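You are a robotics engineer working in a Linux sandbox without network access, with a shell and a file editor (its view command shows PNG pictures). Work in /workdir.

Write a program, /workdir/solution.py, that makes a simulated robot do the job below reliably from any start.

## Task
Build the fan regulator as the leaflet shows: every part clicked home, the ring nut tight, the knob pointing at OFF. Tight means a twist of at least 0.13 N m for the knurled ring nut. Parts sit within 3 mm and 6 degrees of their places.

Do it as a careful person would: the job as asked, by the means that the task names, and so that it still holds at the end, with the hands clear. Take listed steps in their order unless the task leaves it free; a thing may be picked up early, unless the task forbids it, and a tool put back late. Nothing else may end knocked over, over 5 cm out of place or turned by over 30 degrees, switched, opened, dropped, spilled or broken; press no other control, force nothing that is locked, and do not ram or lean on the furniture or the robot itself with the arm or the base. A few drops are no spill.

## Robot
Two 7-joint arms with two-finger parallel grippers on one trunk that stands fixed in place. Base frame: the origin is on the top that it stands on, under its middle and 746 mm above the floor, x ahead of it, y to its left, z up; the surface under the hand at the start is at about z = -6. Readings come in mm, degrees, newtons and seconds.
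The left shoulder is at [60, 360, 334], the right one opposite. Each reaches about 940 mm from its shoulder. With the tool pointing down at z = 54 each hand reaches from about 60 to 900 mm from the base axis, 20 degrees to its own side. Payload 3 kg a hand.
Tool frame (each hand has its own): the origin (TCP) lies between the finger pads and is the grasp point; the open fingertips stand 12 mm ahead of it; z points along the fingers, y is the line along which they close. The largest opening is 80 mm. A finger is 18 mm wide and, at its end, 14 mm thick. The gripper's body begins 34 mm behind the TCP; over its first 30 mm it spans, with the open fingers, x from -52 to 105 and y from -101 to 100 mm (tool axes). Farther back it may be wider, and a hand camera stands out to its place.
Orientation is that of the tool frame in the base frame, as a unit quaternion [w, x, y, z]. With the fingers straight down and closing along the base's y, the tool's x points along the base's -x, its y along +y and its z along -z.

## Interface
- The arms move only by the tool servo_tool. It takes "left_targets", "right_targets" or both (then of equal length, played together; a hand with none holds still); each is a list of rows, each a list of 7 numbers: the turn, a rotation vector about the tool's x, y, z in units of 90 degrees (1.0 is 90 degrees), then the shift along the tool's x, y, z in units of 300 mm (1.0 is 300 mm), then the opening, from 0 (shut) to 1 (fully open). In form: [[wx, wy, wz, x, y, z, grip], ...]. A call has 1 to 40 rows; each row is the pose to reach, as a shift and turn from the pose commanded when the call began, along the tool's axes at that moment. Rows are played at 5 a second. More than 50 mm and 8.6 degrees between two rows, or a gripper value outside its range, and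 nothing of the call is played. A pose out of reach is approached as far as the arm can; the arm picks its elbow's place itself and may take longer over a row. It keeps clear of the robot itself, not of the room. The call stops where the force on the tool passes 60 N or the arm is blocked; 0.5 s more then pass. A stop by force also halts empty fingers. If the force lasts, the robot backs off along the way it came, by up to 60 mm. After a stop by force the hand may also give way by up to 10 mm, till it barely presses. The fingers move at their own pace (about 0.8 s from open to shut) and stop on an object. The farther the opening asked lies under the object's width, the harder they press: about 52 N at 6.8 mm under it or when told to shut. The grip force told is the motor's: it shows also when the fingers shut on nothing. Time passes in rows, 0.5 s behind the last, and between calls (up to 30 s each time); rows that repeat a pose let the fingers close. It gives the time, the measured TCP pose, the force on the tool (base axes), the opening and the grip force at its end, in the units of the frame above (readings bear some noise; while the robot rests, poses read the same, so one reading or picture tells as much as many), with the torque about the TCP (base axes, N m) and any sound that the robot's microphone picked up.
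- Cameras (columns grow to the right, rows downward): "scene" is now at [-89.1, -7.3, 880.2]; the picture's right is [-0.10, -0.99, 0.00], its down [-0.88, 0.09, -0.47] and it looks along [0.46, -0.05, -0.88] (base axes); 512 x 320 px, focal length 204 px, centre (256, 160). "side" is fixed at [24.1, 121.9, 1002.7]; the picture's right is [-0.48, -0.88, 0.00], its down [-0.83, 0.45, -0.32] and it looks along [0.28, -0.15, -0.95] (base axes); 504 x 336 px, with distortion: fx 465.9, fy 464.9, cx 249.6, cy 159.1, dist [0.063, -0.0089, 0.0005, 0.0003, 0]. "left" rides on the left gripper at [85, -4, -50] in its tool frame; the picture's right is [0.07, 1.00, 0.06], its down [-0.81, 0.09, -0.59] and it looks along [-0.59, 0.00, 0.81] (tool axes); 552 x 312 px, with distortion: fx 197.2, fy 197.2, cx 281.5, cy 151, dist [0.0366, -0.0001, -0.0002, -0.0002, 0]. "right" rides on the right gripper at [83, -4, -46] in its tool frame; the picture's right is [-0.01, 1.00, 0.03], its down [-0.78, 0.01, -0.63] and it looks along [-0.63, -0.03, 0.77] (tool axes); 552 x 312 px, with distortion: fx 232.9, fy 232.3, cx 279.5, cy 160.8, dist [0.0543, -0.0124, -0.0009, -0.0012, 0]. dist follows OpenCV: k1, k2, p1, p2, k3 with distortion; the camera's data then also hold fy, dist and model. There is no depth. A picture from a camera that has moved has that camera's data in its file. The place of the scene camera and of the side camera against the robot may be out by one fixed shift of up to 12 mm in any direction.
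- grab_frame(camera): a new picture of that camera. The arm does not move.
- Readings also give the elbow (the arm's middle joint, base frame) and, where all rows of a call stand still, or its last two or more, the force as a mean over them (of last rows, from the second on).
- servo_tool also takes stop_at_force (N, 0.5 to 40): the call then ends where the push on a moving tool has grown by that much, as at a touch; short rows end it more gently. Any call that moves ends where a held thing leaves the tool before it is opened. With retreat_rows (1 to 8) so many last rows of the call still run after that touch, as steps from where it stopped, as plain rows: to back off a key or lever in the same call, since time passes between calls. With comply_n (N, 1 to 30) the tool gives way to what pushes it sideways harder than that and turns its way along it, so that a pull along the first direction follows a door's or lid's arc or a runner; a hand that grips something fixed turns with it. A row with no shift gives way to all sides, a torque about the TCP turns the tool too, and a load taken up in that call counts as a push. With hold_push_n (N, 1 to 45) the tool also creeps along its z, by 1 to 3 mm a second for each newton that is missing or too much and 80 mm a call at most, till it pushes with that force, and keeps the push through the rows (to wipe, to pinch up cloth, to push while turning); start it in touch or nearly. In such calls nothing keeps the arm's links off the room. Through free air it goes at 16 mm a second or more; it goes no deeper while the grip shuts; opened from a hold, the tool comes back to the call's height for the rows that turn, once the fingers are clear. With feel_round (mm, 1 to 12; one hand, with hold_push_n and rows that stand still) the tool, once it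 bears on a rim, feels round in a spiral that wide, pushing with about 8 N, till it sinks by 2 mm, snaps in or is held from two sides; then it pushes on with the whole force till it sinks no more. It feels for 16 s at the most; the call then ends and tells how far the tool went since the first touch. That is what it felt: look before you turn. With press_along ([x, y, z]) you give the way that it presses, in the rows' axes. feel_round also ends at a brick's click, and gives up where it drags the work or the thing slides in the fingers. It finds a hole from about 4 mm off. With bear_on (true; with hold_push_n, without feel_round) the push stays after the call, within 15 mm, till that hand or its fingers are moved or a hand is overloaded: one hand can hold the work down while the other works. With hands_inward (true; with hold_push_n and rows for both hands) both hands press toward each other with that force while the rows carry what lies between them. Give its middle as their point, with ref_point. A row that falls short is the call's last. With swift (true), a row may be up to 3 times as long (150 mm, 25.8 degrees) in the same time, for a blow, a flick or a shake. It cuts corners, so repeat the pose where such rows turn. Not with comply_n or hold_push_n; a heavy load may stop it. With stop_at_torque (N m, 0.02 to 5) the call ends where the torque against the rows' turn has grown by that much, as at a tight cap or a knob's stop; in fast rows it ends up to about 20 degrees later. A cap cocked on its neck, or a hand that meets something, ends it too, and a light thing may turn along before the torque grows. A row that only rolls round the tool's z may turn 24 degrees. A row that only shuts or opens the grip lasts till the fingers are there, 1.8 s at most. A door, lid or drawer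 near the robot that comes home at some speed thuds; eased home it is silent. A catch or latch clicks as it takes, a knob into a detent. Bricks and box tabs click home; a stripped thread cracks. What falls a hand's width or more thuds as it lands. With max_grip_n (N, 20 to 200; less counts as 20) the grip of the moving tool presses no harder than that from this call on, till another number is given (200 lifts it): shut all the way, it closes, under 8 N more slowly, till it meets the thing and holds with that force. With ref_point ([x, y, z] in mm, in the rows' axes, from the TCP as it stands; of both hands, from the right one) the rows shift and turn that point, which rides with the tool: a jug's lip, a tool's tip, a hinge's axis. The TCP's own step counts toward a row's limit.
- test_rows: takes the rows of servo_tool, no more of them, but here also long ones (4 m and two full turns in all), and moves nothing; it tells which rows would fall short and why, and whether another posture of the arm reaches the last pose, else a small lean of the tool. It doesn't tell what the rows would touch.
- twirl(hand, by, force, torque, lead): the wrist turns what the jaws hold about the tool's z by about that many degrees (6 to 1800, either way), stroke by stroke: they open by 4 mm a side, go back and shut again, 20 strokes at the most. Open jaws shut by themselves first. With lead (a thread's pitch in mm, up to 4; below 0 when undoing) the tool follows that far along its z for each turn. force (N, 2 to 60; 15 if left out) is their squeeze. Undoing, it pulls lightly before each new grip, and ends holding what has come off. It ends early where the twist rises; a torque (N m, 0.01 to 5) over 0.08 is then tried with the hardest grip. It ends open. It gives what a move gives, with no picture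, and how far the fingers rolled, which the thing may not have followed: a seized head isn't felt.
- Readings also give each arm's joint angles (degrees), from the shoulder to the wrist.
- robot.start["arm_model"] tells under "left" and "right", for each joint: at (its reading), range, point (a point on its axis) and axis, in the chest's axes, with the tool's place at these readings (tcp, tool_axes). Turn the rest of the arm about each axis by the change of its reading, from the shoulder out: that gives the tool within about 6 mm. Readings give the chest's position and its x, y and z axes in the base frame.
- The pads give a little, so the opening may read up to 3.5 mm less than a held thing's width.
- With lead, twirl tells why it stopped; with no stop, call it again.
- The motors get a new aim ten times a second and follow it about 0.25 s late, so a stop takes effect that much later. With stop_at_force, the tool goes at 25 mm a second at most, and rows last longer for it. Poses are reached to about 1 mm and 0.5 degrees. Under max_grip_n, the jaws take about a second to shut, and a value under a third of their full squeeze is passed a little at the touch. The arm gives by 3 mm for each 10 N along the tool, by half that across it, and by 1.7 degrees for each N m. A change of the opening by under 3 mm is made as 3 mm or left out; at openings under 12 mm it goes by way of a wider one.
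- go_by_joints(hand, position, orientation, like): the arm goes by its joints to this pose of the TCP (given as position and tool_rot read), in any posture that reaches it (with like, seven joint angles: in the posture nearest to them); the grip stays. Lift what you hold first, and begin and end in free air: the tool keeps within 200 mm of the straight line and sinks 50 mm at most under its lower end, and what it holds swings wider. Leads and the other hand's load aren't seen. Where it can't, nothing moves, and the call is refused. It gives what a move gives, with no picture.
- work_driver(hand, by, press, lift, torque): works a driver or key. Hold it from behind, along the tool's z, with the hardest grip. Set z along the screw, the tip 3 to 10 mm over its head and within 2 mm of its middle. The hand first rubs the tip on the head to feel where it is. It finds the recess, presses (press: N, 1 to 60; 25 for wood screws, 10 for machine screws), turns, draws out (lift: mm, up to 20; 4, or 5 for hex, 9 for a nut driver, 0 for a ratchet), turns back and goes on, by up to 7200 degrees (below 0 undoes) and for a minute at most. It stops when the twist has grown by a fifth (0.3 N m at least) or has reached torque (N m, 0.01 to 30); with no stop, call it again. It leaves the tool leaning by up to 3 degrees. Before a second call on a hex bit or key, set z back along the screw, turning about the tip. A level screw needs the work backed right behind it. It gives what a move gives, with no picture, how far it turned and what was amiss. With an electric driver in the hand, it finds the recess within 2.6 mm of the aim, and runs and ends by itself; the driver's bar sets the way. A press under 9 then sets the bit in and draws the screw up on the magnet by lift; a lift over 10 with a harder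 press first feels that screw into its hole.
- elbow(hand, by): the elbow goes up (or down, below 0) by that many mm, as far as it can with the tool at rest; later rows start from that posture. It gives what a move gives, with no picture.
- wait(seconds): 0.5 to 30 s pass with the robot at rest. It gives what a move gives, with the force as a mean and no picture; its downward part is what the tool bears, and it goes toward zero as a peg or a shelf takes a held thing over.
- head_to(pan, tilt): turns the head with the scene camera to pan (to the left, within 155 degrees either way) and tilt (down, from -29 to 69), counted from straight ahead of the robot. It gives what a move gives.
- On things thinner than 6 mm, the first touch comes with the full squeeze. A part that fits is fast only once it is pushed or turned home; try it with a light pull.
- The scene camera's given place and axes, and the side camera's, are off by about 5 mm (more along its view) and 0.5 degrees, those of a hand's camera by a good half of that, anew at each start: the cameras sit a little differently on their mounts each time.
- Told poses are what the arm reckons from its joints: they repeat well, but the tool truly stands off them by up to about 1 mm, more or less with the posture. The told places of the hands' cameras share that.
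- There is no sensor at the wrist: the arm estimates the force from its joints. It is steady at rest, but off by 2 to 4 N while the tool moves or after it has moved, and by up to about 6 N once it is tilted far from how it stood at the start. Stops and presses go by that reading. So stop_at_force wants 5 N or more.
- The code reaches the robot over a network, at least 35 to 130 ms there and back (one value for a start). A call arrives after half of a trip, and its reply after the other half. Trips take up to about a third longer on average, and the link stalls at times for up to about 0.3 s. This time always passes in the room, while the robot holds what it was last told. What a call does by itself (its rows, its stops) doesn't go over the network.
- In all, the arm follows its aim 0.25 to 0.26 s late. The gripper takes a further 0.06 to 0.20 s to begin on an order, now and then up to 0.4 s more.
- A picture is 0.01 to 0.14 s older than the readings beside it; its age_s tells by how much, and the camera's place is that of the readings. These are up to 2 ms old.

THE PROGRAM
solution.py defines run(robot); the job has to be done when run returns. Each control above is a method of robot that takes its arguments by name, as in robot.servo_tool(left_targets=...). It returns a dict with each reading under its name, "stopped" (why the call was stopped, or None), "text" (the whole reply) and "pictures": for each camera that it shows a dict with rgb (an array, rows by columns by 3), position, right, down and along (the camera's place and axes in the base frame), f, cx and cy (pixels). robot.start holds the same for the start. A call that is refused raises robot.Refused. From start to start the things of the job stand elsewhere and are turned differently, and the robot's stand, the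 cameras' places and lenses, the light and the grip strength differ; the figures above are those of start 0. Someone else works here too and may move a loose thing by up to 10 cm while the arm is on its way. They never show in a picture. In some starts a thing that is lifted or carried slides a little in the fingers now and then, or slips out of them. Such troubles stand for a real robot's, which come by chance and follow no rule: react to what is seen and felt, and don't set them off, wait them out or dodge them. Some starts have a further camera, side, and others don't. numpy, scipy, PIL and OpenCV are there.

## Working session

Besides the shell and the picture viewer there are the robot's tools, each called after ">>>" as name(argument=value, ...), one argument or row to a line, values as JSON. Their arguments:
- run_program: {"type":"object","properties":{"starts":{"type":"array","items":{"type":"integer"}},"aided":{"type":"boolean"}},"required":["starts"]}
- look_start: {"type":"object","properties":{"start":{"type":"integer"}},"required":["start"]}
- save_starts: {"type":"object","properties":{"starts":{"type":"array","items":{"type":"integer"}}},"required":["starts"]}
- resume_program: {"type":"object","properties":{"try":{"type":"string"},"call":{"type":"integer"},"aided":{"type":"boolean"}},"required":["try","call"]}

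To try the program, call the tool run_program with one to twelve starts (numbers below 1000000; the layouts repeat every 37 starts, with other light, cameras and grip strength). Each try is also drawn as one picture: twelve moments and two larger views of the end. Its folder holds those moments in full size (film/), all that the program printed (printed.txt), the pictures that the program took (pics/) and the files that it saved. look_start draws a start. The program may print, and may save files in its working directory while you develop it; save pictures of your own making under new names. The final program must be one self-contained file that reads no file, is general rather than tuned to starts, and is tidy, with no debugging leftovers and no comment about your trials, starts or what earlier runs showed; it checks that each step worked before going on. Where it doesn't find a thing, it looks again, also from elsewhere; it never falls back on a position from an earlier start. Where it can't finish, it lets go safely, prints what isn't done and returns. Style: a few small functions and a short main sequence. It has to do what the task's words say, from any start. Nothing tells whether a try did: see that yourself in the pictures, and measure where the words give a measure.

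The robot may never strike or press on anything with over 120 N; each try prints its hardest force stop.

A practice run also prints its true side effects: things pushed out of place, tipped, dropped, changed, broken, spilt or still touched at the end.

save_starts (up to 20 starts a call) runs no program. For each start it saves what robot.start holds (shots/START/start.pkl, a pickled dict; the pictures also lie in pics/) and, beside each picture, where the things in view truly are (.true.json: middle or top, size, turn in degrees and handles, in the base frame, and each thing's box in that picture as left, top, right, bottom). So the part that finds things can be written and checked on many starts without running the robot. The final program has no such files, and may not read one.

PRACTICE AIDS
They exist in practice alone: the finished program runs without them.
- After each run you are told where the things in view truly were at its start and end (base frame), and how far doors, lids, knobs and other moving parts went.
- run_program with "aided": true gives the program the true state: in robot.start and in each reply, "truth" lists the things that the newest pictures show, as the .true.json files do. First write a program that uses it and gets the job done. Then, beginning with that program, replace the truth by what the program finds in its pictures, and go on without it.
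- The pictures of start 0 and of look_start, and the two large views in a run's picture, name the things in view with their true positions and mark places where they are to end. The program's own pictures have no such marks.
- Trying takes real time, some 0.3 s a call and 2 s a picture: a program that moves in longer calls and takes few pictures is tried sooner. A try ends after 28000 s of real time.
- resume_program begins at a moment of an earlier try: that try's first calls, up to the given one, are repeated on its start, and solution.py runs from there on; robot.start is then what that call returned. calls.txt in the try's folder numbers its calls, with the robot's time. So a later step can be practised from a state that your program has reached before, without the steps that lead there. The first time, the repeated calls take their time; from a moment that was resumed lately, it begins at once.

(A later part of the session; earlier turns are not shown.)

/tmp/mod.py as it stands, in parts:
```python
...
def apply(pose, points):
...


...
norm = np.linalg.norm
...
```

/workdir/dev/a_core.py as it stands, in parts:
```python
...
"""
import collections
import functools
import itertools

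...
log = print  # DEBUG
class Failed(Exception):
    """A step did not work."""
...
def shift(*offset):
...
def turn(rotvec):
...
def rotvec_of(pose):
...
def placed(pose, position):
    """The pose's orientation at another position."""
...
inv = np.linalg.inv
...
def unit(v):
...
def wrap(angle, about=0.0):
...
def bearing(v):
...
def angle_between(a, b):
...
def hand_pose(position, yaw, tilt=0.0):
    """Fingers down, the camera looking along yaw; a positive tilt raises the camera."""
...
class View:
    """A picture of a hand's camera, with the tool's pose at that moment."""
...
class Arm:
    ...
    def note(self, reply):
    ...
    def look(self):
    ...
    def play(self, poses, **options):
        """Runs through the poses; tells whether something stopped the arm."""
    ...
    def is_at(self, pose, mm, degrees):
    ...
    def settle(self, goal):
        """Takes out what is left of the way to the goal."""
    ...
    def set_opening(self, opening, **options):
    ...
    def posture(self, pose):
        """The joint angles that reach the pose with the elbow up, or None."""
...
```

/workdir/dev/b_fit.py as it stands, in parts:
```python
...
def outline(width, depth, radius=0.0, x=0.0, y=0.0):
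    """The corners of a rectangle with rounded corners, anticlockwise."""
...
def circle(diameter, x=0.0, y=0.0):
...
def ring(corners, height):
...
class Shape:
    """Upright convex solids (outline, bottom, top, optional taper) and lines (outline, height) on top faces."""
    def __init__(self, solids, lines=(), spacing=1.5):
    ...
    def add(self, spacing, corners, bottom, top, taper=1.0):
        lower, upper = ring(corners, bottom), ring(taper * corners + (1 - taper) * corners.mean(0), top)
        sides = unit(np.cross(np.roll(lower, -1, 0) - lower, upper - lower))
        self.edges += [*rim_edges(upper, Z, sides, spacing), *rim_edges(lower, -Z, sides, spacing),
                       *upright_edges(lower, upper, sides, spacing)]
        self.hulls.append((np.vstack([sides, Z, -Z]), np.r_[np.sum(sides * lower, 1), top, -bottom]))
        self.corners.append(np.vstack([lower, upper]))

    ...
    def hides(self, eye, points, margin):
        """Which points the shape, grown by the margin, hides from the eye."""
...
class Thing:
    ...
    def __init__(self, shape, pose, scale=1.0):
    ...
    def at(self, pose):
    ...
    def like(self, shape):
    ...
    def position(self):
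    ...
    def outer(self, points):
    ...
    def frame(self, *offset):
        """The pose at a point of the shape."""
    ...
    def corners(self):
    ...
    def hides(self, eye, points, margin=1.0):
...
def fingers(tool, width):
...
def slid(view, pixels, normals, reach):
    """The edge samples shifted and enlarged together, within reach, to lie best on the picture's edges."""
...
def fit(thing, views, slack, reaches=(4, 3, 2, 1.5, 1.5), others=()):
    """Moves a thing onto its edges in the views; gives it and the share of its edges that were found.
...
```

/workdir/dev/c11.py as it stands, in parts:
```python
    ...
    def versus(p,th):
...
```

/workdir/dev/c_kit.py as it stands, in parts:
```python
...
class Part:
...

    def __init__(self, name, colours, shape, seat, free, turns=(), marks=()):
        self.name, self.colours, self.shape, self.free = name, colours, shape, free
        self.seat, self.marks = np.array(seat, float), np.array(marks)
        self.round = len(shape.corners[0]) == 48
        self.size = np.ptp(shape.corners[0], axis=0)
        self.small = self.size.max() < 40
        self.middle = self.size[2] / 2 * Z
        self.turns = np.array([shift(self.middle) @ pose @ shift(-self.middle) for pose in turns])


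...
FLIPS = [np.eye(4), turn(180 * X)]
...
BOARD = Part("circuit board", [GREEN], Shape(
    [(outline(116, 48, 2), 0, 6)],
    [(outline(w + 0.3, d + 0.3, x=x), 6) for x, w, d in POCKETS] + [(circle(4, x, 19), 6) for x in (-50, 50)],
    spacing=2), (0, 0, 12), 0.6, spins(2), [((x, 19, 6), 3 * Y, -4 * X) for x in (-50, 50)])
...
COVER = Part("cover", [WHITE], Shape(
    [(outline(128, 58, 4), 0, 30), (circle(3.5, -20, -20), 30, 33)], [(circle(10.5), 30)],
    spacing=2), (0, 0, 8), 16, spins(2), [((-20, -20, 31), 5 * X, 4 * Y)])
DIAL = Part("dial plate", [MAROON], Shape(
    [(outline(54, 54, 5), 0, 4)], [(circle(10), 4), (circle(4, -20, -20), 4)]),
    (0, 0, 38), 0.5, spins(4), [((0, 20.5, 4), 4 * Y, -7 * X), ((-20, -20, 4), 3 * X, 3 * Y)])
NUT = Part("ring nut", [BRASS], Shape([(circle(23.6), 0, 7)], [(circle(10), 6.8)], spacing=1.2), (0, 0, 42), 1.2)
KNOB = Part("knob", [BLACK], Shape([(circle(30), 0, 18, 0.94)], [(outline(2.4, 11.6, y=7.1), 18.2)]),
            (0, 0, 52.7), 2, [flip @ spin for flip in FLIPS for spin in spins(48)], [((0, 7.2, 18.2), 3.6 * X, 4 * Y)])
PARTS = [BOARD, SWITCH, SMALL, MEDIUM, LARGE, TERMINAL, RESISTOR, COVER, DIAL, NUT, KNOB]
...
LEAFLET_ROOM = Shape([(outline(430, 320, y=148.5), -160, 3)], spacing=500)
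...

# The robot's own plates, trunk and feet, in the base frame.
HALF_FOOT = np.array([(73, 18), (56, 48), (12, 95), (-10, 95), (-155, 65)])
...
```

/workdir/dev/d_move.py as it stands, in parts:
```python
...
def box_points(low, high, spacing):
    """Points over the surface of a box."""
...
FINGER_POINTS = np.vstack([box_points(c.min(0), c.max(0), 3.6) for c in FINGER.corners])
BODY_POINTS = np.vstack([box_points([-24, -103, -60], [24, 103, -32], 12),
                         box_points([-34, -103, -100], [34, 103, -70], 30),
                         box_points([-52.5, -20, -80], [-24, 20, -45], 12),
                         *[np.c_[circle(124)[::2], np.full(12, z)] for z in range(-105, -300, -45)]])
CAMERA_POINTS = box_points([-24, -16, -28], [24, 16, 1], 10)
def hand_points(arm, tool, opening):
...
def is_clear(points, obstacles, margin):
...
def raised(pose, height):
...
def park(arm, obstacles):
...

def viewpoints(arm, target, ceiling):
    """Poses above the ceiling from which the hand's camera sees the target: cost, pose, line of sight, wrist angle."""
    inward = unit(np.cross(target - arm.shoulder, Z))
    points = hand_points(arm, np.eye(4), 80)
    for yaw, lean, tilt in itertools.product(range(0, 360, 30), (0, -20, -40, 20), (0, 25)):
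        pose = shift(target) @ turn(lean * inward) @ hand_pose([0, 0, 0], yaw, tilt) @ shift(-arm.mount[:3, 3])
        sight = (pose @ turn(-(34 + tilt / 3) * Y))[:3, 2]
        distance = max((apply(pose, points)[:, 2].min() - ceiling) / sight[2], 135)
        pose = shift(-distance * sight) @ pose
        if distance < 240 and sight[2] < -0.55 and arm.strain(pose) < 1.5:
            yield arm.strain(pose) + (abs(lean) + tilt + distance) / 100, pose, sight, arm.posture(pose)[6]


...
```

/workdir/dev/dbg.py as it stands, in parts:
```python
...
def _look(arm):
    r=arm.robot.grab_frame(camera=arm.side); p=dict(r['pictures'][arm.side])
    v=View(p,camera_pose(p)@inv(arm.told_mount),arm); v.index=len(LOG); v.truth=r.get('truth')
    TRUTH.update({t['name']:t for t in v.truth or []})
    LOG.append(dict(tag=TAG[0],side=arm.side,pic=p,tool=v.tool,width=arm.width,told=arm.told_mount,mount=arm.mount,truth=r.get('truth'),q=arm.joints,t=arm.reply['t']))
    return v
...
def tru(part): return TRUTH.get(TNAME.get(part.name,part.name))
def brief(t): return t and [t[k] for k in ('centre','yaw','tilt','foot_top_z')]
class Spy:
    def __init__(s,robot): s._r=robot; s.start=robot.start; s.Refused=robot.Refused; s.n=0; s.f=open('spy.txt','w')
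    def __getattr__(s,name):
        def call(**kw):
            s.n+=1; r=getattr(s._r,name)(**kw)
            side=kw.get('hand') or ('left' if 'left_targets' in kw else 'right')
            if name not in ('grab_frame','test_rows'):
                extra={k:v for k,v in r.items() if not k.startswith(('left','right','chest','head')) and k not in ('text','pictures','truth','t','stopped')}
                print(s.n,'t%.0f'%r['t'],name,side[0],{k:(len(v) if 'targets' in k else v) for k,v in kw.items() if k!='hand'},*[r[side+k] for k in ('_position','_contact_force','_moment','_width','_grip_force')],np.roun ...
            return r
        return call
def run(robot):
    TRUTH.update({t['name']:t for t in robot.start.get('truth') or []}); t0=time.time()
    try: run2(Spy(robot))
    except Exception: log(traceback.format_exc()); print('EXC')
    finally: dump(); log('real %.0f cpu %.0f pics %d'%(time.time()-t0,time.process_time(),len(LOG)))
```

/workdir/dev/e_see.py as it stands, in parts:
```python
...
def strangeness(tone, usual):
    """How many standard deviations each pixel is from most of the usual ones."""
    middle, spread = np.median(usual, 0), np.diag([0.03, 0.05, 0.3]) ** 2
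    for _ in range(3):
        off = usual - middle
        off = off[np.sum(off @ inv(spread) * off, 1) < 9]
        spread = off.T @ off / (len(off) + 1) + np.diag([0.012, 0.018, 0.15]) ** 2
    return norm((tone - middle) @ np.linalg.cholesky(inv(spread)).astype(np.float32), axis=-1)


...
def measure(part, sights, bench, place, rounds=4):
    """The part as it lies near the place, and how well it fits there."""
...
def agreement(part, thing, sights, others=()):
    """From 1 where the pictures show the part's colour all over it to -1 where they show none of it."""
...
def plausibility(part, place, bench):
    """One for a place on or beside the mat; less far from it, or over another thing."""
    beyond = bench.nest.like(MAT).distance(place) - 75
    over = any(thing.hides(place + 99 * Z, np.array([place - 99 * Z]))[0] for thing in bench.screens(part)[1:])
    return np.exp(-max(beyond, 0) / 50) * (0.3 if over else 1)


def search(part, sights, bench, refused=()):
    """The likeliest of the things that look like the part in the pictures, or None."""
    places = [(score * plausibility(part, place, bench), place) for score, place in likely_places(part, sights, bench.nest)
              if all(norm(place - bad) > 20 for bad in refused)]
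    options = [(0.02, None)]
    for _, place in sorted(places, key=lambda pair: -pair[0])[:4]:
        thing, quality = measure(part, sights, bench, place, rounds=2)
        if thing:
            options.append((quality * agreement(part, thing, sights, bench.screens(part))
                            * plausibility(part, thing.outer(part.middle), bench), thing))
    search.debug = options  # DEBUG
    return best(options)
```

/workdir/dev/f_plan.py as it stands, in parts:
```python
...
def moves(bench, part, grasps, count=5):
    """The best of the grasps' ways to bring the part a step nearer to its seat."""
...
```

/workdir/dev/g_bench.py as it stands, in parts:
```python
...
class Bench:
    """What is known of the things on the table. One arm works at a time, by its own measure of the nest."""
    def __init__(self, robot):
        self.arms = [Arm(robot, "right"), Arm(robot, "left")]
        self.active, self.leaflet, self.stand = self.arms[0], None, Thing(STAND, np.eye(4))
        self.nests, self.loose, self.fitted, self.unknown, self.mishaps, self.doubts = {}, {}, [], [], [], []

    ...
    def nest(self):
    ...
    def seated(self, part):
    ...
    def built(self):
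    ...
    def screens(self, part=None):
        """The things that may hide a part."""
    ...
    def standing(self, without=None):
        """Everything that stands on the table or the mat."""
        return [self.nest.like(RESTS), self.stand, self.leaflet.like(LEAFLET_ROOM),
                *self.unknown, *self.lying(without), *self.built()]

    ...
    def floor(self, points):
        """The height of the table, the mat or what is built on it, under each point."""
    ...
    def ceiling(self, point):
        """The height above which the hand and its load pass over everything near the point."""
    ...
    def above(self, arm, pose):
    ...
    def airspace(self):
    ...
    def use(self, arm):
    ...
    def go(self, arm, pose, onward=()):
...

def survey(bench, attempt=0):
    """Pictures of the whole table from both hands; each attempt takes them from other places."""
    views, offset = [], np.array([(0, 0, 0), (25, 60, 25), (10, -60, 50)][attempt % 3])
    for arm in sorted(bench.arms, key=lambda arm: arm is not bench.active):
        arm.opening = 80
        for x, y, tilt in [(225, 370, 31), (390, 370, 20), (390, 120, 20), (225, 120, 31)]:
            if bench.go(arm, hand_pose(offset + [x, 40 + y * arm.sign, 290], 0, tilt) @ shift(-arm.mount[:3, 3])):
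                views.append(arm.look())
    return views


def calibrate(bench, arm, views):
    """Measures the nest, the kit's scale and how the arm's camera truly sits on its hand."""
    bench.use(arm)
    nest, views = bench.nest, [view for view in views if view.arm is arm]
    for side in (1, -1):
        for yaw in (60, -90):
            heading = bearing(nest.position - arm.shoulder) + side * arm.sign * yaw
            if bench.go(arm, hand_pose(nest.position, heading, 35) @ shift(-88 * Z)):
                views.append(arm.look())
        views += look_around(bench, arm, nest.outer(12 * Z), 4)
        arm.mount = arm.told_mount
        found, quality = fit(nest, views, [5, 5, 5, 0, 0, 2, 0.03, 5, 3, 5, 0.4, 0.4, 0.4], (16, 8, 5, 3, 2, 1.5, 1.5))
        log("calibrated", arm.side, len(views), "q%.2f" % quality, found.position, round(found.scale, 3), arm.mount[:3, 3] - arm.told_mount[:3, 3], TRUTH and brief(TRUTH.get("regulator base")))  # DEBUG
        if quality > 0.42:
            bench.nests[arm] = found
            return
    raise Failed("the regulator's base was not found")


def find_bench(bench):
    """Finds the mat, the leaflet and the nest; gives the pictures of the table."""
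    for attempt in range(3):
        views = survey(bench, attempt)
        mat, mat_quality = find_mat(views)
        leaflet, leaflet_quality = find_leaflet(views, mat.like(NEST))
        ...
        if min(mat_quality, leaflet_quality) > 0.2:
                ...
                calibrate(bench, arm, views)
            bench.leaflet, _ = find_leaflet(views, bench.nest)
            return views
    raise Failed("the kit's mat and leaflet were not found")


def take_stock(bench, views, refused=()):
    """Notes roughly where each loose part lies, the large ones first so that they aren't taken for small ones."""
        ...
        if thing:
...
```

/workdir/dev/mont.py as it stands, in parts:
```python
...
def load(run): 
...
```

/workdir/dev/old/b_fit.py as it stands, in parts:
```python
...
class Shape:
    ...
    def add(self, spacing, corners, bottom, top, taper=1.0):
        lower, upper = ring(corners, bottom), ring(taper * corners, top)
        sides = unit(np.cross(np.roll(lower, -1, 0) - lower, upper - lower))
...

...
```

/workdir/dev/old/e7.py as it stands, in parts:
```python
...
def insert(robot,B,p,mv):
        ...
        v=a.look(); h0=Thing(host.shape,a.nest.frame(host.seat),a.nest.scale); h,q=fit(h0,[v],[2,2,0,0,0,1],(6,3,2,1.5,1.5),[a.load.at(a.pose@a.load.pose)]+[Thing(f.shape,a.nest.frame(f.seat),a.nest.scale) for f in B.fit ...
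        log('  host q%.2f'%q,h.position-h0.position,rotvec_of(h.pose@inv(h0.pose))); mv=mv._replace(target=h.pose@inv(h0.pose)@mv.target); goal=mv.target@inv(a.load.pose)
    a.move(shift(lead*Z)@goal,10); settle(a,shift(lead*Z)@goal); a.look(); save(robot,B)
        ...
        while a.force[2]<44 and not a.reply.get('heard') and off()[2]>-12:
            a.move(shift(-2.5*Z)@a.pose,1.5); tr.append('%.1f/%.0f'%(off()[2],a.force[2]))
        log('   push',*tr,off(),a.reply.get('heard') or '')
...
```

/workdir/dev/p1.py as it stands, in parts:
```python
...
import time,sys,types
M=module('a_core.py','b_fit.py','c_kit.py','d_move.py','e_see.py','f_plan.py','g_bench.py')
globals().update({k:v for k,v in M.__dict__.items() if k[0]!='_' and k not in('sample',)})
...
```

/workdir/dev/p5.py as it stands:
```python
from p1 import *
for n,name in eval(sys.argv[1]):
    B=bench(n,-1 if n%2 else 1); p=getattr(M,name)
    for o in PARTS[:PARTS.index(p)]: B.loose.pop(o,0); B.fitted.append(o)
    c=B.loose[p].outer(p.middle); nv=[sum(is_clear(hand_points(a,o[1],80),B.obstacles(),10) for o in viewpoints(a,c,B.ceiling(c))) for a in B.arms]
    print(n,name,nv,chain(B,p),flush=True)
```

```bash
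cd /workdir/dev && cat > p8.py <<'E'
from p1 import *
import re,collections
for n in (4,15):
    D=pickle.load(open(f'../runs/018_start{n}/reach.pkl','rb')); C=collections.Counter(re.sub(r'[\d.-]+','#',d[4].split('(')[1].split(';')[0]) if 'short' in d[4] else d[4][:40] for d in D); print(C.most_common(6))
    F=[];ok=[]
    for side,g,op,d,t,m,mount in D:
        dist=lambda P:norm(P[:,:2]-[60,-360],axis=1).min()
        F.append([dist(np.vstack([f.outer(FINGER_POINTS) for f in fingers(g,op)])),dist(apply(g,box_points([-24,-103,-60],[24,103,-32],12))),dist(apply(g,box_points([-34,-103,-100],[34,103,-70],30))),dist(apply(g,box_points([-52.5,-20,-80],[-24,20,-45],12))),dist(apply(g,BODY_POINTS[-60:])),dist(apply(g@mount,CAMERA_POINTS)),op]); ok.append('short' not in t)
    F=np.array(F); ok=np.array(ok); k=F[:,:6].argmin(1); d=F[:,:6].min(1)
    for i,nm in enumerate('finger body upper bump wrist cam'.split()):
        s=k==i; o=np.argsort(d[s]); print(nm,' '.join('%d%s'%(a,'Y' if b else '') for a,b in zip(d[s][o],ok[s][o])))
E
python p8.py
```

```text
[('every row is in reach', 326), ("row #: the arm would meet the robot's body", 171), ('row #: the arm is stretched', 3)]
finger 83 86 86 105Y 107Y
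body 82 82 82 82 82 82 82 82 82 82 82 83 83 83 83 83 83 84 84 84 84 84 84 84 84 85 85 85 85 85 85 85 86Y 86 86 86 86 86 86 87 87 87Y 87 87 88 88Y 88Y 88 88 88 88 88Y 88 89 89Y 90Y 90 90 90 90Y 90Y 90Y 90Y 90Y 91Y 91Y 91Y 91 91Y 91Y 92Y 92Y 93Y 93Y 93Y 93Y 93Y 93Y 94Y 94Y 95Y 95Y 96Y 96Y 96Y 96Y 96Y 97Y 97Y 97Y 98Y 98Y 99Y 99Y 99Y 100Y 101Y 101Y 101Y 101Y 101Y 102Y 103Y 103Y 103Y 104Y 105Y 105Y 105Y 105Y 105Y 106Y 106Y 106Y 106Y 106Y 106Y 107Y 107Y 107Y 107Y 108Y 108Y 109Y 109Y 111Y 111Y
upper 82 82 82 82 82Y 82 82 82Y 82Y 82 82 82 82 83 83 83 84 85 85 85 86Y 86 86 86 88 88 89Y 89 89Y 89Y 89Y 90Y 91Y 93Y 94Y 95Y 96Y 96Y 97Y 97Y 98Y 99Y 99Y 99Y 99Y 99Y 100Y 100Y 100Y 101Y 101Y 101Y 103Y 104Y 105Y 105Y 107Y 107Y 108Y 111Y 111Y
bump 82 82 82 82 82 82 82 83 83 83 83 83 83 85 85 86 87 87 88 88 89 89 90 91 91 91 92 93 93 94 94 95 95 95 96 96 97 97 97 98 98 98 98 99 99 99Y 99Y 100Y 100Y 100 101Y 101Y 101Y 102Y 102Y 102Y 102Y 104Y 104Y 104Y 105Y 105Y 105Y 105Y 106Y 106Y 106Y 107Y 107Y 107Y 107Y 107Y 108Y 108Y 109Y 109Y 109Y 110Y 111Y
wrist 82Y 82Y 82 82Y 82Y 83 83 83 84 84Y 84 85Y 85Y 85Y 87 88 88 88Y 88Y 89 89 89 90 90Y 90Y 90 90Y 90Y 90Y 91Y 91 91Y 92 92Y 92 92Y 93Y 93 95Y 95Y 96 96Y 97Y 98Y 99Y 101Y 101Y 101Y 101Y 102Y 102Y 102Y 103Y 103Y 105Y 106Y 106Y 107Y 107Y 108Y 110Y 111Y
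cam 82 82 82 82 82 82 83 83 83 83 84 84Y 84 84 85Y 85Y 85Y 85 85 86Y 86 86Y 86Y 86 86Y 86Y 86Y 87Y 87 87 87 87Y 87Y 87Y 87Y 87 88 88Y 88 88Y 88 88 89Y 89 89Y 89Y 89Y 89Y 89Y 89Y 89Y 90Y 90Y 90Y 90Y 90Y 90Y 91Y 91Y 91 91Y 91Y 92Y 92Y 92Y 92Y 92Y 93Y 93Y 93Y 93Y 93Y 94Y 94Y 94Y 94Y 95Y 95Y 95Y 96Y 96Y 96Y 96Y 97Y 97Y 97Y 97Y 97Y 98Y 98Y 98Y 98Y 98Y 98Y 99Y 99Y 99Y 99Y 99Y 99Y 99Y 100Y 100Y 100Y 100Y 100Y 100Y 100Y 100Y 101Y 101Y 101Y 101Y 101Y 102Y 102Y 102Y 102Y 102Y 102Y 102Y 102Y 103Y 103Y 103Y 103Y 103Y 103Y 104Y 104Y 104Y 105Y 105Y 105Y 105Y 105Y 105Y 105Y 105Y 105Y 105 105Y 105Y 105Y 105Y 106Y 106Y 106Y 106Y 107 107Y 107 107Y 107Y 107Y 107Y 108Y 108Y 109Y 109Y 110Y 110Y 110Y 110Y 110Y 111Y
[('every row is in reach', 370), ("row #: the arm would meet the robot's body", 130)]
finger 83 83 85 85 86Y 87Y 87Y 88 88Y 93Y 94 95Y 95Y 95Y 95Y 96Y 96Y 96Y 98Y 98Y 99 99Y 101Y 104Y 104Y 104Y 104Y 104Y 106Y 106 107Y 107Y 109Y 109Y 109Y 110Y 110Y 110Y
body 82 82 82 82 82 82 82 82 82 82 83 83 83 83 84 84 84 85 85 85 85 85 85 85 86 86 86 86 86 86 87 87 87 87 87 87 88Y 88 88 89Y 89 89 89 89 90Y 90Y 90Y 91 91Y 91Y 91Y 92Y 92Y 92 92Y 92Y 92Y 92Y 92 93Y 93Y 94Y 94Y 94Y 94Y 95Y 95 95Y 95Y 96Y 96 96Y 96Y 96Y 97Y 97Y 97Y 97Y 97Y 97Y 97Y 97Y 97 97Y 97Y 97Y 99Y 99Y 99Y 99Y 99Y 99Y 99Y 100Y 100Y 100Y 101Y 101Y 101Y 101Y 101Y 101Y 101Y 101Y 101Y 101Y 101Y 101Y 102Y 102Y 102Y 103Y 103 103 103Y 103Y 104Y 104Y 104Y 104Y 104Y 105Y 105Y 105Y 105Y 106Y 106Y 106 106Y 106Y 107Y 107 107Y 107 108Y 108Y 108Y 108Y 108Y 108Y 109Y 110Y 110Y 110Y 110 111 111Y 111Y 111Y
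upper 
bump 
wrist 
cam 82 82 82 82 82 82 82 82 83 83 83 83Y 83Y 84 84 84 84 84 84 84 84 85 85 85 85 85 85 85 86 86 86 86 86 86 86 87Y 87Y 87 87 87Y 87 88 88 88Y 88 88Y 88Y 89 89 89 89Y 89Y 89 89Y 89 89 89 90 90 90 90 90Y 91 91Y 91Y 91Y 91Y 91 91 91Y 91 92 92 92 92Y 92 92Y 93 93 93Y 93Y 93Y 93Y 93 93Y 94Y 94Y 94Y 94 94 94 95Y 95 95 95Y 95Y 95Y 95Y 95Y 95Y 95Y 95Y 95Y 95Y 95 96Y 96Y 96Y 96Y 96Y 96Y 96Y 96Y 97Y 97Y 97Y 97Y 97Y 97Y 97Y 97Y 97Y 97Y 97Y 98Y 98Y 98Y 98Y 98Y 98Y 98Y 98Y 98Y 98Y 98Y 98Y 98Y 98Y 99Y 99Y 99Y 99Y 99Y 99Y 99Y 100Y 100Y 100Y 100Y 100Y 100Y 100Y 100Y 100Y 101Y 101Y 101Y 101Y 101Y 101Y 101Y 101Y 101Y 101Y 101Y 101Y 101Y 102Y 102Y 102Y 102Y 102Y 102Y 102Y 102Y 102Y 102Y 102Y 102Y 102Y 102Y 102Y 103Y 103Y 103Y 103Y 103Y 103Y 103Y 104Y 104Y 104Y 104Y 104Y 104Y 104Y 104Y 104Y 104Y 105Y 105Y 105Y 105Y 105Y 105Y 105Y 105Y 105Y 105Y 105Y 105Y 105Y 105Y 105Y 105Y 105Y 105Y 105Y 105Y 106Y 106Y 106Y 106Y 106Y 106Y 106Y 106Y 106Y 106Y 106Y 106Y 106Y 106Y 107Y 107Y 107Y 107Y 107Y 107Y 107Y 107Y 107Y 107Y 108Y 108Y 108Y 108Y 108Y 108Y 108Y 108Y 108Y 108Y 108Y 108Y 109Y 109Y 109Y 109Y 109Y 109Y 109Y 109Y 109Y 109Y 109Y 109Y 109Y 109Y 109Y 109Y 109Y 109Y 109Y 110Y 110Y 110Y 110Y 110Y 110Y 110Y 110Y 110Y 110Y 110Y 110Y 110Y 110Y 110Y 110Y 110Y 110Y 110Y 111Y 111Y 111Y 111Y 111Y 111Y 111Y 111Y 111Y 111Y 111Y 111Y 111Y 111Y 111Y 111Y 111Y 111Y 111Y 111Y
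```

```bash
cd /workdir/dev && python - <<'E'
s=open('c_kit.py').read()
i=s.index("# The robot's own plates")
s=s[:i]+'''# The robot's plates and trunk, and the room that it keeps round its arms' feet, in the base frame.
STAND = Shape([(outline(259, 190, x=29.5, y=355 * v), -20, 0) for v in (1, -1)]
              + [(circle(120), -20, 20), (circle(80), 0, 900)]
              + [(circle(178, 60, 360 * v), 0, 450) for v in (1, -1)]
              + [(circle(198, 60, 360 * v), 40, 85) for v in (1, -1)], spacing=500)
'''
open('c_kit.py','w').write(s)
s=open('b_fit.py').read()
s=s.replace("ring(taper * corners + (1 - taper) * corners.mean(0), top)","ring(taper * corners, top)")
open('b_fit.py','w').write(s)
E
export OMP_NUM_THREADS=1; python p5.py "[(4,'NUT'),(8,'NUT'),(16,'NUT'),(13,'LARGE'),(10,'NUT')]" > /tmp/o0 2>&1 & python p5.py "[(15,'NUT'),(30,'LARGE'),(32,'NUT'),(25,'NUT'),(35,'NUT')]" >/tmp/o1 2>&1; wait; cat /tmp/o0 /tmp/o1
```

```text
4 NUT [16, 0] {-1.7 6s}rr
8 NUT [14, 4] {0.0 6s}NONE
16 NUT [19, 4] {-1.5 6s}l[v4]l
13 LARGE [0, 19] {1.6 8s}r[v0]rr
10 NUT [18, 9] l[v9]
15 NUT [18, 0] {-1.7 5s}r(0.8)r
30 LARGE [4, 19] r[v4]rr
32 NUT [18, 5] l[v5]
25 NUT [20, 4] l[v4]l
35 NUT [18, 6] l[v6]l
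```

```bash
cd /workdir/dev && python - <<'E'
s=open('d_move.py').read()
i=s.index("def viewpoints(")
s=s[:i]+'''Viewpoint = collections.namedtuple("Viewpoint", "cost arm pose sight wrist")


def viewpoints(arm, target, ceiling):
    """Poses above the ceiling from which the hand's camera sees the target."""
    inward = unit(np.cross(target - arm.shoulder, Z))
    points = hand_points(arm, np.eye(4), 80)
    for yaw, lean, tilt in itertools.product(range(0, 360, 30), (0, -20, -40, 20), (0, 25)):
        pose = shift(target) @ turn(lean * inward) @ hand_pose([0, 0, 0], yaw, tilt) @ shift(-arm.mount[:3, 3])
        sight = (pose @ turn(-(34 + tilt / 3) * Y))[:3, 2]
        distance = max((apply(pose, points)[:, 2].min() - ceiling) / sight[2], 135)
        pose = shift(-distance * sight) @ pose
        strain = arm.strain(pose) if distance < 240 and sight[2] < -0.55 else np.inf
        if strain < 1.5:
            yield Viewpoint(strain + (abs(lean) + tilt + distance) / 100, arm, pose, sight, arm.posture(pose)[6])


def look_around(bench, arms, target, count=3):
    """Pictures of the target from different sides."""
    obstacles, views, taken = bench.obstacles(), [], []
    tall = [thing for thing in obstacles if thing.distance(target) > 8]
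    options = [option for arm in arms for option in viewpoints(arm, target, bench.ceiling(target))
               if not any(thing.hides(target - 150 * option.sight, np.array([target]), 5)[0] for thing in tall)
               and is_clear(hand_points(arm, option.pose, 80), obstacles, 10)]

    def cost(option):
        likeness = sum(max(1 - angle_between(option.sight, sight) / 50, 0) for sight in taken)
        return option.cost + 2.5 * likeness + abs(option.wrist - option.arm.joints[6]) / 600 + 2 * (option.arm is not bench.active)

    for _ in range(min(len(options), 25)):
        options.sort(key=cost)
        option = options.pop(0)
        option.arm.opening = 80
        if bench.go(option.arm, option.pose):
            views.append(option.arm.look())
            taken.append(option.sight)
        if len(views) == count:
            break
    return views
'''
open('d_move.py','w').write(s)
s=open('g_bench.py').read()
s=s.replace("look_around(bench, arm, nest","look_around(bench, [arm], nest")
i=s.index("def take_stock(")
s=s[:i]+'''def take_stock(bench, views):
    """Notes roughly where each loose part lies, the large ones first so that they aren't taken for small ones."""
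    sights, bench.loose = bench.sights(views), {}
    for part in sorted(set(PARTS) - set(bench.fitted), key=lambda part: -part.size.prod()):
        thing = search(part, sights, bench)
        if thing:
            bench.loose[part] = thing
        log(" stock", part.name, [round(float(o[0]), 2) for o in search.debug[1:]], versus(part, thing))  # DEBUG
'''
s=s.replace("self.nests, self.loose, self.fitted, self.unknown, self.mishaps, self.doubts = {}, {}, [], [], [], []","""self.nests, self.loose, self.fitted = {}, {}, []
        self.mishaps = []  # Hand poses that didn't work out.
        self.doubts = []  # Parts and places where a close look didn't find them.""").replace("*self.unknown, ","")
s=s.replace("""self.leaflet.like(LEAFLET_ROOM),
                *self.lying""","self.leaflet.like(LEAFLET_ROOM), *self.lying")
open('g_bench.py','w').write(s)
s=open('e_see.py').read()
s=s.replace('''less far from it, or over another thing."""''','''less far from it, over another thing, or where a close look failed."""''').replace("    return np.exp(-max(beyond, 0) / 50) * (0.3 if over else 1)","""    doubts = sum(doubted is part and norm(place - there) < 20 for doubted, there in bench.doubts)
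    return np.exp(-max(beyond, 0) / 50) * 0.3 ** over * 0.5 ** doubts""").replace("def search(part, sights, bench, refused=()):","def search(part, sights, bench):").replace("""bench.nest)
              if all(norm(place - bad) > 20 for bad in refused)]""","bench.nest)]")
open('e_see.py','w').write(s)
E
cat > h_work.py <<'E'


# ---------------------------------------------------------------- picking up and setting down

def locate(bench, part):
    """Measures the part from close by."""
    place = bench.loose[part].outer(part.middle)
    sights = bench.sights(look_around(bench, bench.arms, place))
    thing, quality = measure(part, sights, bench, place)
    log(" locate", [s.view.arm.side[0] + str(s.view.index) for s in sights], "q%.2f a%.2f" % (quality, agreement(part, thing, sights, bench.screens(part)) if thing else 0), versus(part, thing))  # DEBUG
    doubts = sum(doubted is part for doubted, _ in bench.doubts)
    if quality < max(0.36 - 0.04 * doubts, 0.2) or agreement(part, thing, sights, bench.screens(part)) < -0.2:
        bench.doubts.append((part, place))
        del bench.loose[part]
        raise Failed(f"the {part.name} is not where it seemed to be")
    if part is NUT and thing.pose[2, 2] < 0:
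        thing = thing.at(thing.frame(2 * part.middle) @ FLIPS[1])
    rim = thing.outer(part.shape.edges[:, :3])
    gap = (rim[:, 2] - bench.floor(rim)).min()
    bench.loose[part] = thing.at(shift(-gap * Z) @ thing.pose) if abs(gap) < 2.5 else thing


def plan(bench, part):
    return moves(bench, part, easy_grasps) or moves(bench, part, awkward_grasps)


def lower(arm, pose, tolerance):
    """Moves straight to the pose and stops at a touch, which may come early by the tolerance."""
    if not arm.move(pose, 8, stop_at_force=8) and arm.is_at(pose, 4, 4):
        arm.settle(pose)
    if not arm.is_at(pose, tolerance, 4):
        log("   lower stopped", arm.position - pose[:3, 3], arm.force, arm.reply["stopped"])  # DEBUG
        raise Failed("the hand met something on its way down")


def rise(bench, arm):
    arm.move(raised(arm.pose, bench.above(arm, arm.pose)[2, 3]), 15)


def check_grip(arm, grasp):
    if not -4.5 < arm.width - grasp.width < (2 if grasp.final else 12):
        raise Failed(f"the hand holds {arm.width:.0f} mm instead of {grasp.width:.0f} mm")


def pick_up(bench, part):
    """Takes the part in the best way that the arms can follow, and gives that move."""
    for move in plan(bench, part):
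        arm, grasp = move.arm, move.grasp
        arm.opening = grasp.opening
        bench.mishaps.append(grasp.pose)
        if bench.go(arm, bench.above(arm, grasp.pose), [grasp.pose]):
            lower(arm, grasp.pose, 3)
            arm.set_opening(0)
            held = inv(arm.pose) @ grasp.pose @ grasp.held
            arm.load = bench.loose[part].at(placed(grasp.held, [held[0, 3], grasp.held[1, 3], held[2, 3]]))
            log(" picked", arm.side, "tilt %.0f->%.0f cost %.1f" % (angle_between(arm.pose[:3, 2], -Z), grasp.tilt, grasp.cost), "FINAL" * int(grasp.final), "w %.1f/%.1f" % (arm.width, grasp.width), arm.force, "t%d" % arm.reply["t"])  # DEBUG
            return move
    raise Failed(f"no way to take the {part.name} was found")


def let_go(bench, arm):
    arm.set_opening(arm.width + 9)
    arm.load = None
    rise(bench, arm)


def put_down(bench, part, arm, pose):
    """Sets the held part down with the hand at this pose, or as near it as the part lets it come."""
    rise(bench, arm)
    if not bench.go(arm, bench.above(arm, pose), [pose]):
        raise Failed(f"the {part.name} can't be carried there")
    lower(arm, pose, 14)
    bench.loose[part] = arm.load.at(arm.pose @ arm.load.pose)
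    log("  put down", arm.position - pose[:3, 3], arm.force, arm.width)  # DEBUG
    let_go(bench, arm)


def recover(bench, part, move):
    """Empties the hand after a mishap: the part goes back where it lay, or else down where it is."""
    arm = bench.active
    try:
        if arm.load and arm.width > 3:
            put_down(bench, part, arm, move.grasp.pose)
    except Failed:
        arm.move(shift((bench.floor(arm.position) - arm.position[2]) * Z) @ arm.pose, 8, stop_at_force=8)
        let_go(bench, arm)
    arm.load = None
    rise(bench, arm)


# ---------------------------------------------------------------- seating

def follow_load(arm, part, view):
    """Measures how the part lies in the fingers, where it may have slid."""
    in_hand = copy.copy(view)
    in_hand.tool, spin = np.eye(4), 4 if part is KNOB else 0.3
    firm = fit(arm.load, [in_hand], [0.5, 0.1, 0.5, 0.3, 1, spin], (3, 2, 1.5, 1.5))
    loose = fit(arm.load, [in_hand], [2, 0.1, 4, 0.3, 5, spin], (12, 6, 3, 2, 1.5, 1.5))
    load, quality = loose if loose[1] > firm[1] + 0.1 else firm
    log("  load", view.index, "q%.2f/%.2f" % (firm[1], loose[1]), load.outer(part.middle) - arm.load.outer(part.middle), rotvec_of(load.pose @ inv(arm.load.pose)), versus(part, load.at(view.tool @ load.pose)))  # DEBUG
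    if quality < 0.25:
        raise Failed(f"the {part.name} has slipped")
    arm.load = load


def follow_nest(bench, view):
    """Corrects the nest's place by the part that the next one goes onto."""
    hosts = [part for part in (BOARD, COVER) if part in bench.fitted]
    host = bench.seated(hosts[-1]) if hosts else bench.nest
    others = [thing for thing in bench.built() if thing.corners()[:, 2].max() > host.corners()[:, 2].max() + 1]
    if view.arm.load:
        others.append(view.arm.load.at(view.tool @ view.arm.load.pose))
    found, quality = fit(host, [view], [1, 1, 0, 0, 0, 0.5], (4, 3, 2, 1.5, 1.5), others)
    log("  host q%.2f" % quality, found.position - host.position, rotvec_of(found.pose @ inv(host.pose))[2:])  # DEBUG
    if quality > 0.45:
        bench.nests = {arm: nest.at(found.pose @ inv(host.pose) @ nest.pose) for arm, nest in bench.nests.items()}


def offer(bench, part, move, seat):
    """Brings the part over its seat (a pose in the nest's frame) and lowers it; gives its height at the touch."""
    def hand(height):
        return shift(height * Z) @ bench.nest.pose @ seat @ inv(arm.load.pose)

    arm = move.arm
    rise(bench, arm)
    if not bench.go(arm, bench.above(arm, hand(0)), [hand(0)]):
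        raise Failed(f"the {part.name} can't be carried to its seat")
    for height in (part.lead + 6, part.lead):
        check_grip(arm, move.grasp)
        view = arm.look()
        follow_load(arm, part, view)
        follow_nest(bench, view)
        lower(arm, hand(height), 3)
    arm.move(hand(-8), 2.5, stop_at_force=6)
    log("  touch", (inv(seat) @ inv(bench.nest.pose) @ arm.pose @ arm.load.pose)[:3, 3], arm.force, arm.heard, arm.look().index, versus(part, bench.seated(part)))  # DEBUG
    if arm.position[2] - hand(0)[2, 3] > 3 and part is not NUT and not arm.clicked:
        arm.play([arm.pose] * 5, hold_push_n=10, feel_round=2.5)
        log("  FEEL", (inv(seat) @ inv(bench.nest.pose) @ arm.pose @ arm.load.pose)[:3, 3], arm.force, arm.heard, arm.reply["stopped"], arm.look().index, versus(part, bench.seated(part)))  # DEBUG
    check_grip(arm, move.grasp)
    return arm.position[2] - hand(0)[2, 3]


def press(arm, force):
    """Pushes down till the part clicks or the force is reached, then eases off."""
    trace = []  # DEBUG
    for _ in range(14):
        if arm.clicked or arm.force[2] > force or arm.move(shift(-2.5 * Z) @ arm.pose, 1.5):
            break
        trace.append("%.1f/%.0f" % (arm.position[2], arm.force[2]))  # DEBUG
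    for _ in range(4):
        if arm.force[2] > 7:
            arm.move(shift(0.3 * (arm.force[2] - 3) * Z) @ arm.pose, 2)
    log("  press", *trace, arm.heard or "NO CLICK")  # DEBUG


def press_with_fingertips(bench, part, arm):
    """Presses on the part's top, the fingers astride the switch's shaft where that stands through it."""
    top = placed(hand_pose([0, 0, 0], bearing(-arm.pose[:3, 0])), bench.seated(part).outer(2 * part.middle))
    arm.opening = 15 if part.size[0] > 20 and part is not KNOB else 0
    if bench.go(arm, bench.above(arm, top)):
        arm.move(top, 4, stop_at_force=6)
        press(arm, 46)
        rise(bench, arm)


def screw_on(arm):
    for _ in range(8):
        reply = arm.note(arm.robot.twirl(hand=arm.side, by=1080, force=30, torque=0.2, lead=1.5))
        log("  twirl", reply.get("fingers rolled"), reply["stopped"], arm.position[2], arm.force, arm.heard, arm.look().index, brief(tru(NUT)))  # DEBUG
        if "torque asked for" in (reply["stopped"] or ""):
            return
    raise Failed("the ring nut did not come tight")


def is_seated(bench, part, thing, mm):
    return norm(thing.outer(part.middle) - bench.seated(part).outer(part.middle)) < mm and thing.pose[2, 2] > 0.997


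def fasten(bench, part, arm):
    """Makes fast the part that sits in its seat, and takes the hand away."""
    if part is NUT:
        screw_on(arm)
    elif arm.load:
        press(arm, 20 if part is DIAL else 46)
    let_go(bench, arm)
    if part not in (NUT, DIAL) and not arm.clicked:
        press_with_fingertips(bench, part, arm)


def mount(bench, part, move):
    arm, seat = move.arm, inv(bench.nest.pose) @ move.target
    arm.heard = ""
    if not any(offer(bench, part, move, seat) < (14 if part is NUT else 3) for _ in range(2)):
        raise Failed(f"the {part.name} does not go into its seat")
    fasten(bench, part, arm)
    bench.loose[part] = bench.seated(part)
    arm.set_opening(80)
    view = arm.look()
    found, quality = fit(bench.seated(part).at(bench.nest.pose @ seat), [view], [0.5, 0.5, 3, 1, 1, 3], (4, 3, 2, 1.5), bench.built())
    log("  SEATED" , part.name, view.index, "q%.2f" % quality, found.position - bench.seated(part).position, rotvec_of(found.pose @ inv(bench.nest.pose)), arm.heard or "NO CLICK", versus(part, bench.seated(part)))  # DEBUG
    del bench.loose[part]
    bench.fitted.append(part)


# ---------------------------------------------------------------- the job

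def advance(bench, part):
    """Finds the part and takes it one step nearer to its seat."""
    move = None
    try:
        if part not in bench.loose:
            take_stock(bench, survey(bench))
        if part in bench.loose:
            for rough in moves(bench, part, easy_grasps, 1):
                bench.use(rough.arm)
            locate(bench, part)
            move = pick_up(bench, part)
            check_grip(move.arm, move.grasp)
            if move.grasp.final:
                mount(bench, part, move)
            else:
                put_down(bench, part, move.arm, move.target @ inv(move.arm.load.pose))
            bench.mishaps.pop()
    except Failed as failure:
        print(f"Trying again: {failure}.")
        log(" FAILED", failure, "t%d" % bench.active.reply["t"], "call", bench.active.robot.n)  # DEBUG
        recover(bench, part, move)


def build(bench):
    for arm in bench.arms:
        arm.move(raised(arm.pose, 350))
        park(arm, [])
    take_stock(bench, find_bench(bench))
    for part in PARTS:
        TAG[0] = part.name; log(part.name, "t%d" % bench.active.reply["t"], "call", bench.active.robot.n)  # DEBUG
        for _ in range(STEPS):
            if part not in bench.fitted:
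                advance(bench, part)
        if part not in bench.fitted and KEEP_GOING: log("GAVE UP", part.name); continue  # DEBUG
        if part not in bench.fitted:
            raise Failed(f"the {part.name} could not be fitted")


def run(robot):
    bench = Bench(robot)
    try:
        build(bench)
    except (Failed, robot.Refused) as failure:
        print(f"Stopped: {failure}. Not fitted:", ", ".join(part.name for part in PARTS if part not in bench.fitted))
    park(bench.active, bench.airspace())
E
python - <<'E'
s=open('c_kit.py').read()
s=s.replace("def __init__(self, name, colours, shape, seat, free, turns=(), marks=()):\n        self.name, self.colours, self.shape, self.free = name, colours, shape, free","def __init__(self, name, colours, shape, seat, free, turns=(), marks=(), lead=12):\n        self.name, self.colours, self.shape, self.free, self.lead = name, colours, shape, free, lead")
s=s.replace("[((-20, -20, 31), 5 * X, 4 * Y)])","[((-20, -20, 31), 5 * X, 4 * Y)], lead=33)").replace("((-20, -20, 4), 3 * X, 3 * Y)])","((-20, -20, 4), 3 * X, 3 * Y)], lead=32)").replace("(0, 0, 42), 1.2)","\n           (0, 0, 42), 1.2, lead=28)").replace("3.6 * X, 4 * Y)])","3.6 * X, 4 * Y)], lead=17)")
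open('c_kit.py','w').write(s)
s=open('a_core.py').read()
s=s.replace("import collections\n","import collections\nimport copy\n")
open('a_core.py','w').write(s)
s=open('g_bench.py').read()
s=s.replace("def survey(bench, attempt=0):","def survey(bench):").replace("each attempt takes them from other places","each survey takes them from other places").replace("    views, offset = [], np.array([(0, 0, 0), (25, 60, 25), (10, -60, 50)][attempt % 3])","    views, offset = [], next(bench.survey_offsets)").replace("for attempt in range(3):\n        views = survey(bench, attempt)","for _ in range(3):\n        views = survey(bench)")
s=s.replace("        self.mishaps = []","        self.survey_offsets = itertools.cycle(np.array([(0, 0, 0), (25, 60, 25), (10, -60, 50)]))\n        self.mishaps = []")
open('g_bench.py','w').write(s)
s=open('dbg.py').read()
s=s.replace("    v=View(p,","    arm.heard+=str(r.get('heard') or '')\n    v=View(p,").replace("def run(robot):","STEPS=8; KEEP_GOING=True\nrun2=globals().get('run')\ndef run(robot):")
s=s.replace("class Spy:",'''def versus(part,thing):
    t=tru(part)
    if not thing: return 'none'
    c=thing.outer(part.shape.high[2]/2*Z); tilt=angle_between(thing.pose[:3,2],Z)
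    if not t: return '@%s tilt %.0f'%(c.round(1),tilt)
    return 'err %s tilt %.0f/%d'%((c-t['centre']).round(1),tilt,t['tilt'])+(' yaw %.0f'%wrap(bearing(thing.pose[:3,0])-t['yaw']) if tilt<10 else '')
class Spy:''')
open('dbg.py','w').write(s)
E
cat > mkd.sh <<'E'
#!/bin/bash
cd /workdir/dev; cat a_core.py b_fit.py c_kit.py d_move.py e_see.py f_plan.py g_bench.py h_work.py dbg.py > /workdir/solution.py; python -m pyflakes /workdir/solution.py 2>/dev/null
E
chmod +x mkd.sh; ./mkd.sh; grep -n "^import\|^from" ../solution.py
```

```text
7:import collections
8:import copy
9:import functools
10:import itertools
12:import cv2
13:import numpy as np
14:from scipy.spatial.transform import Rotation
1490:import pickle,time,traceback,os
```

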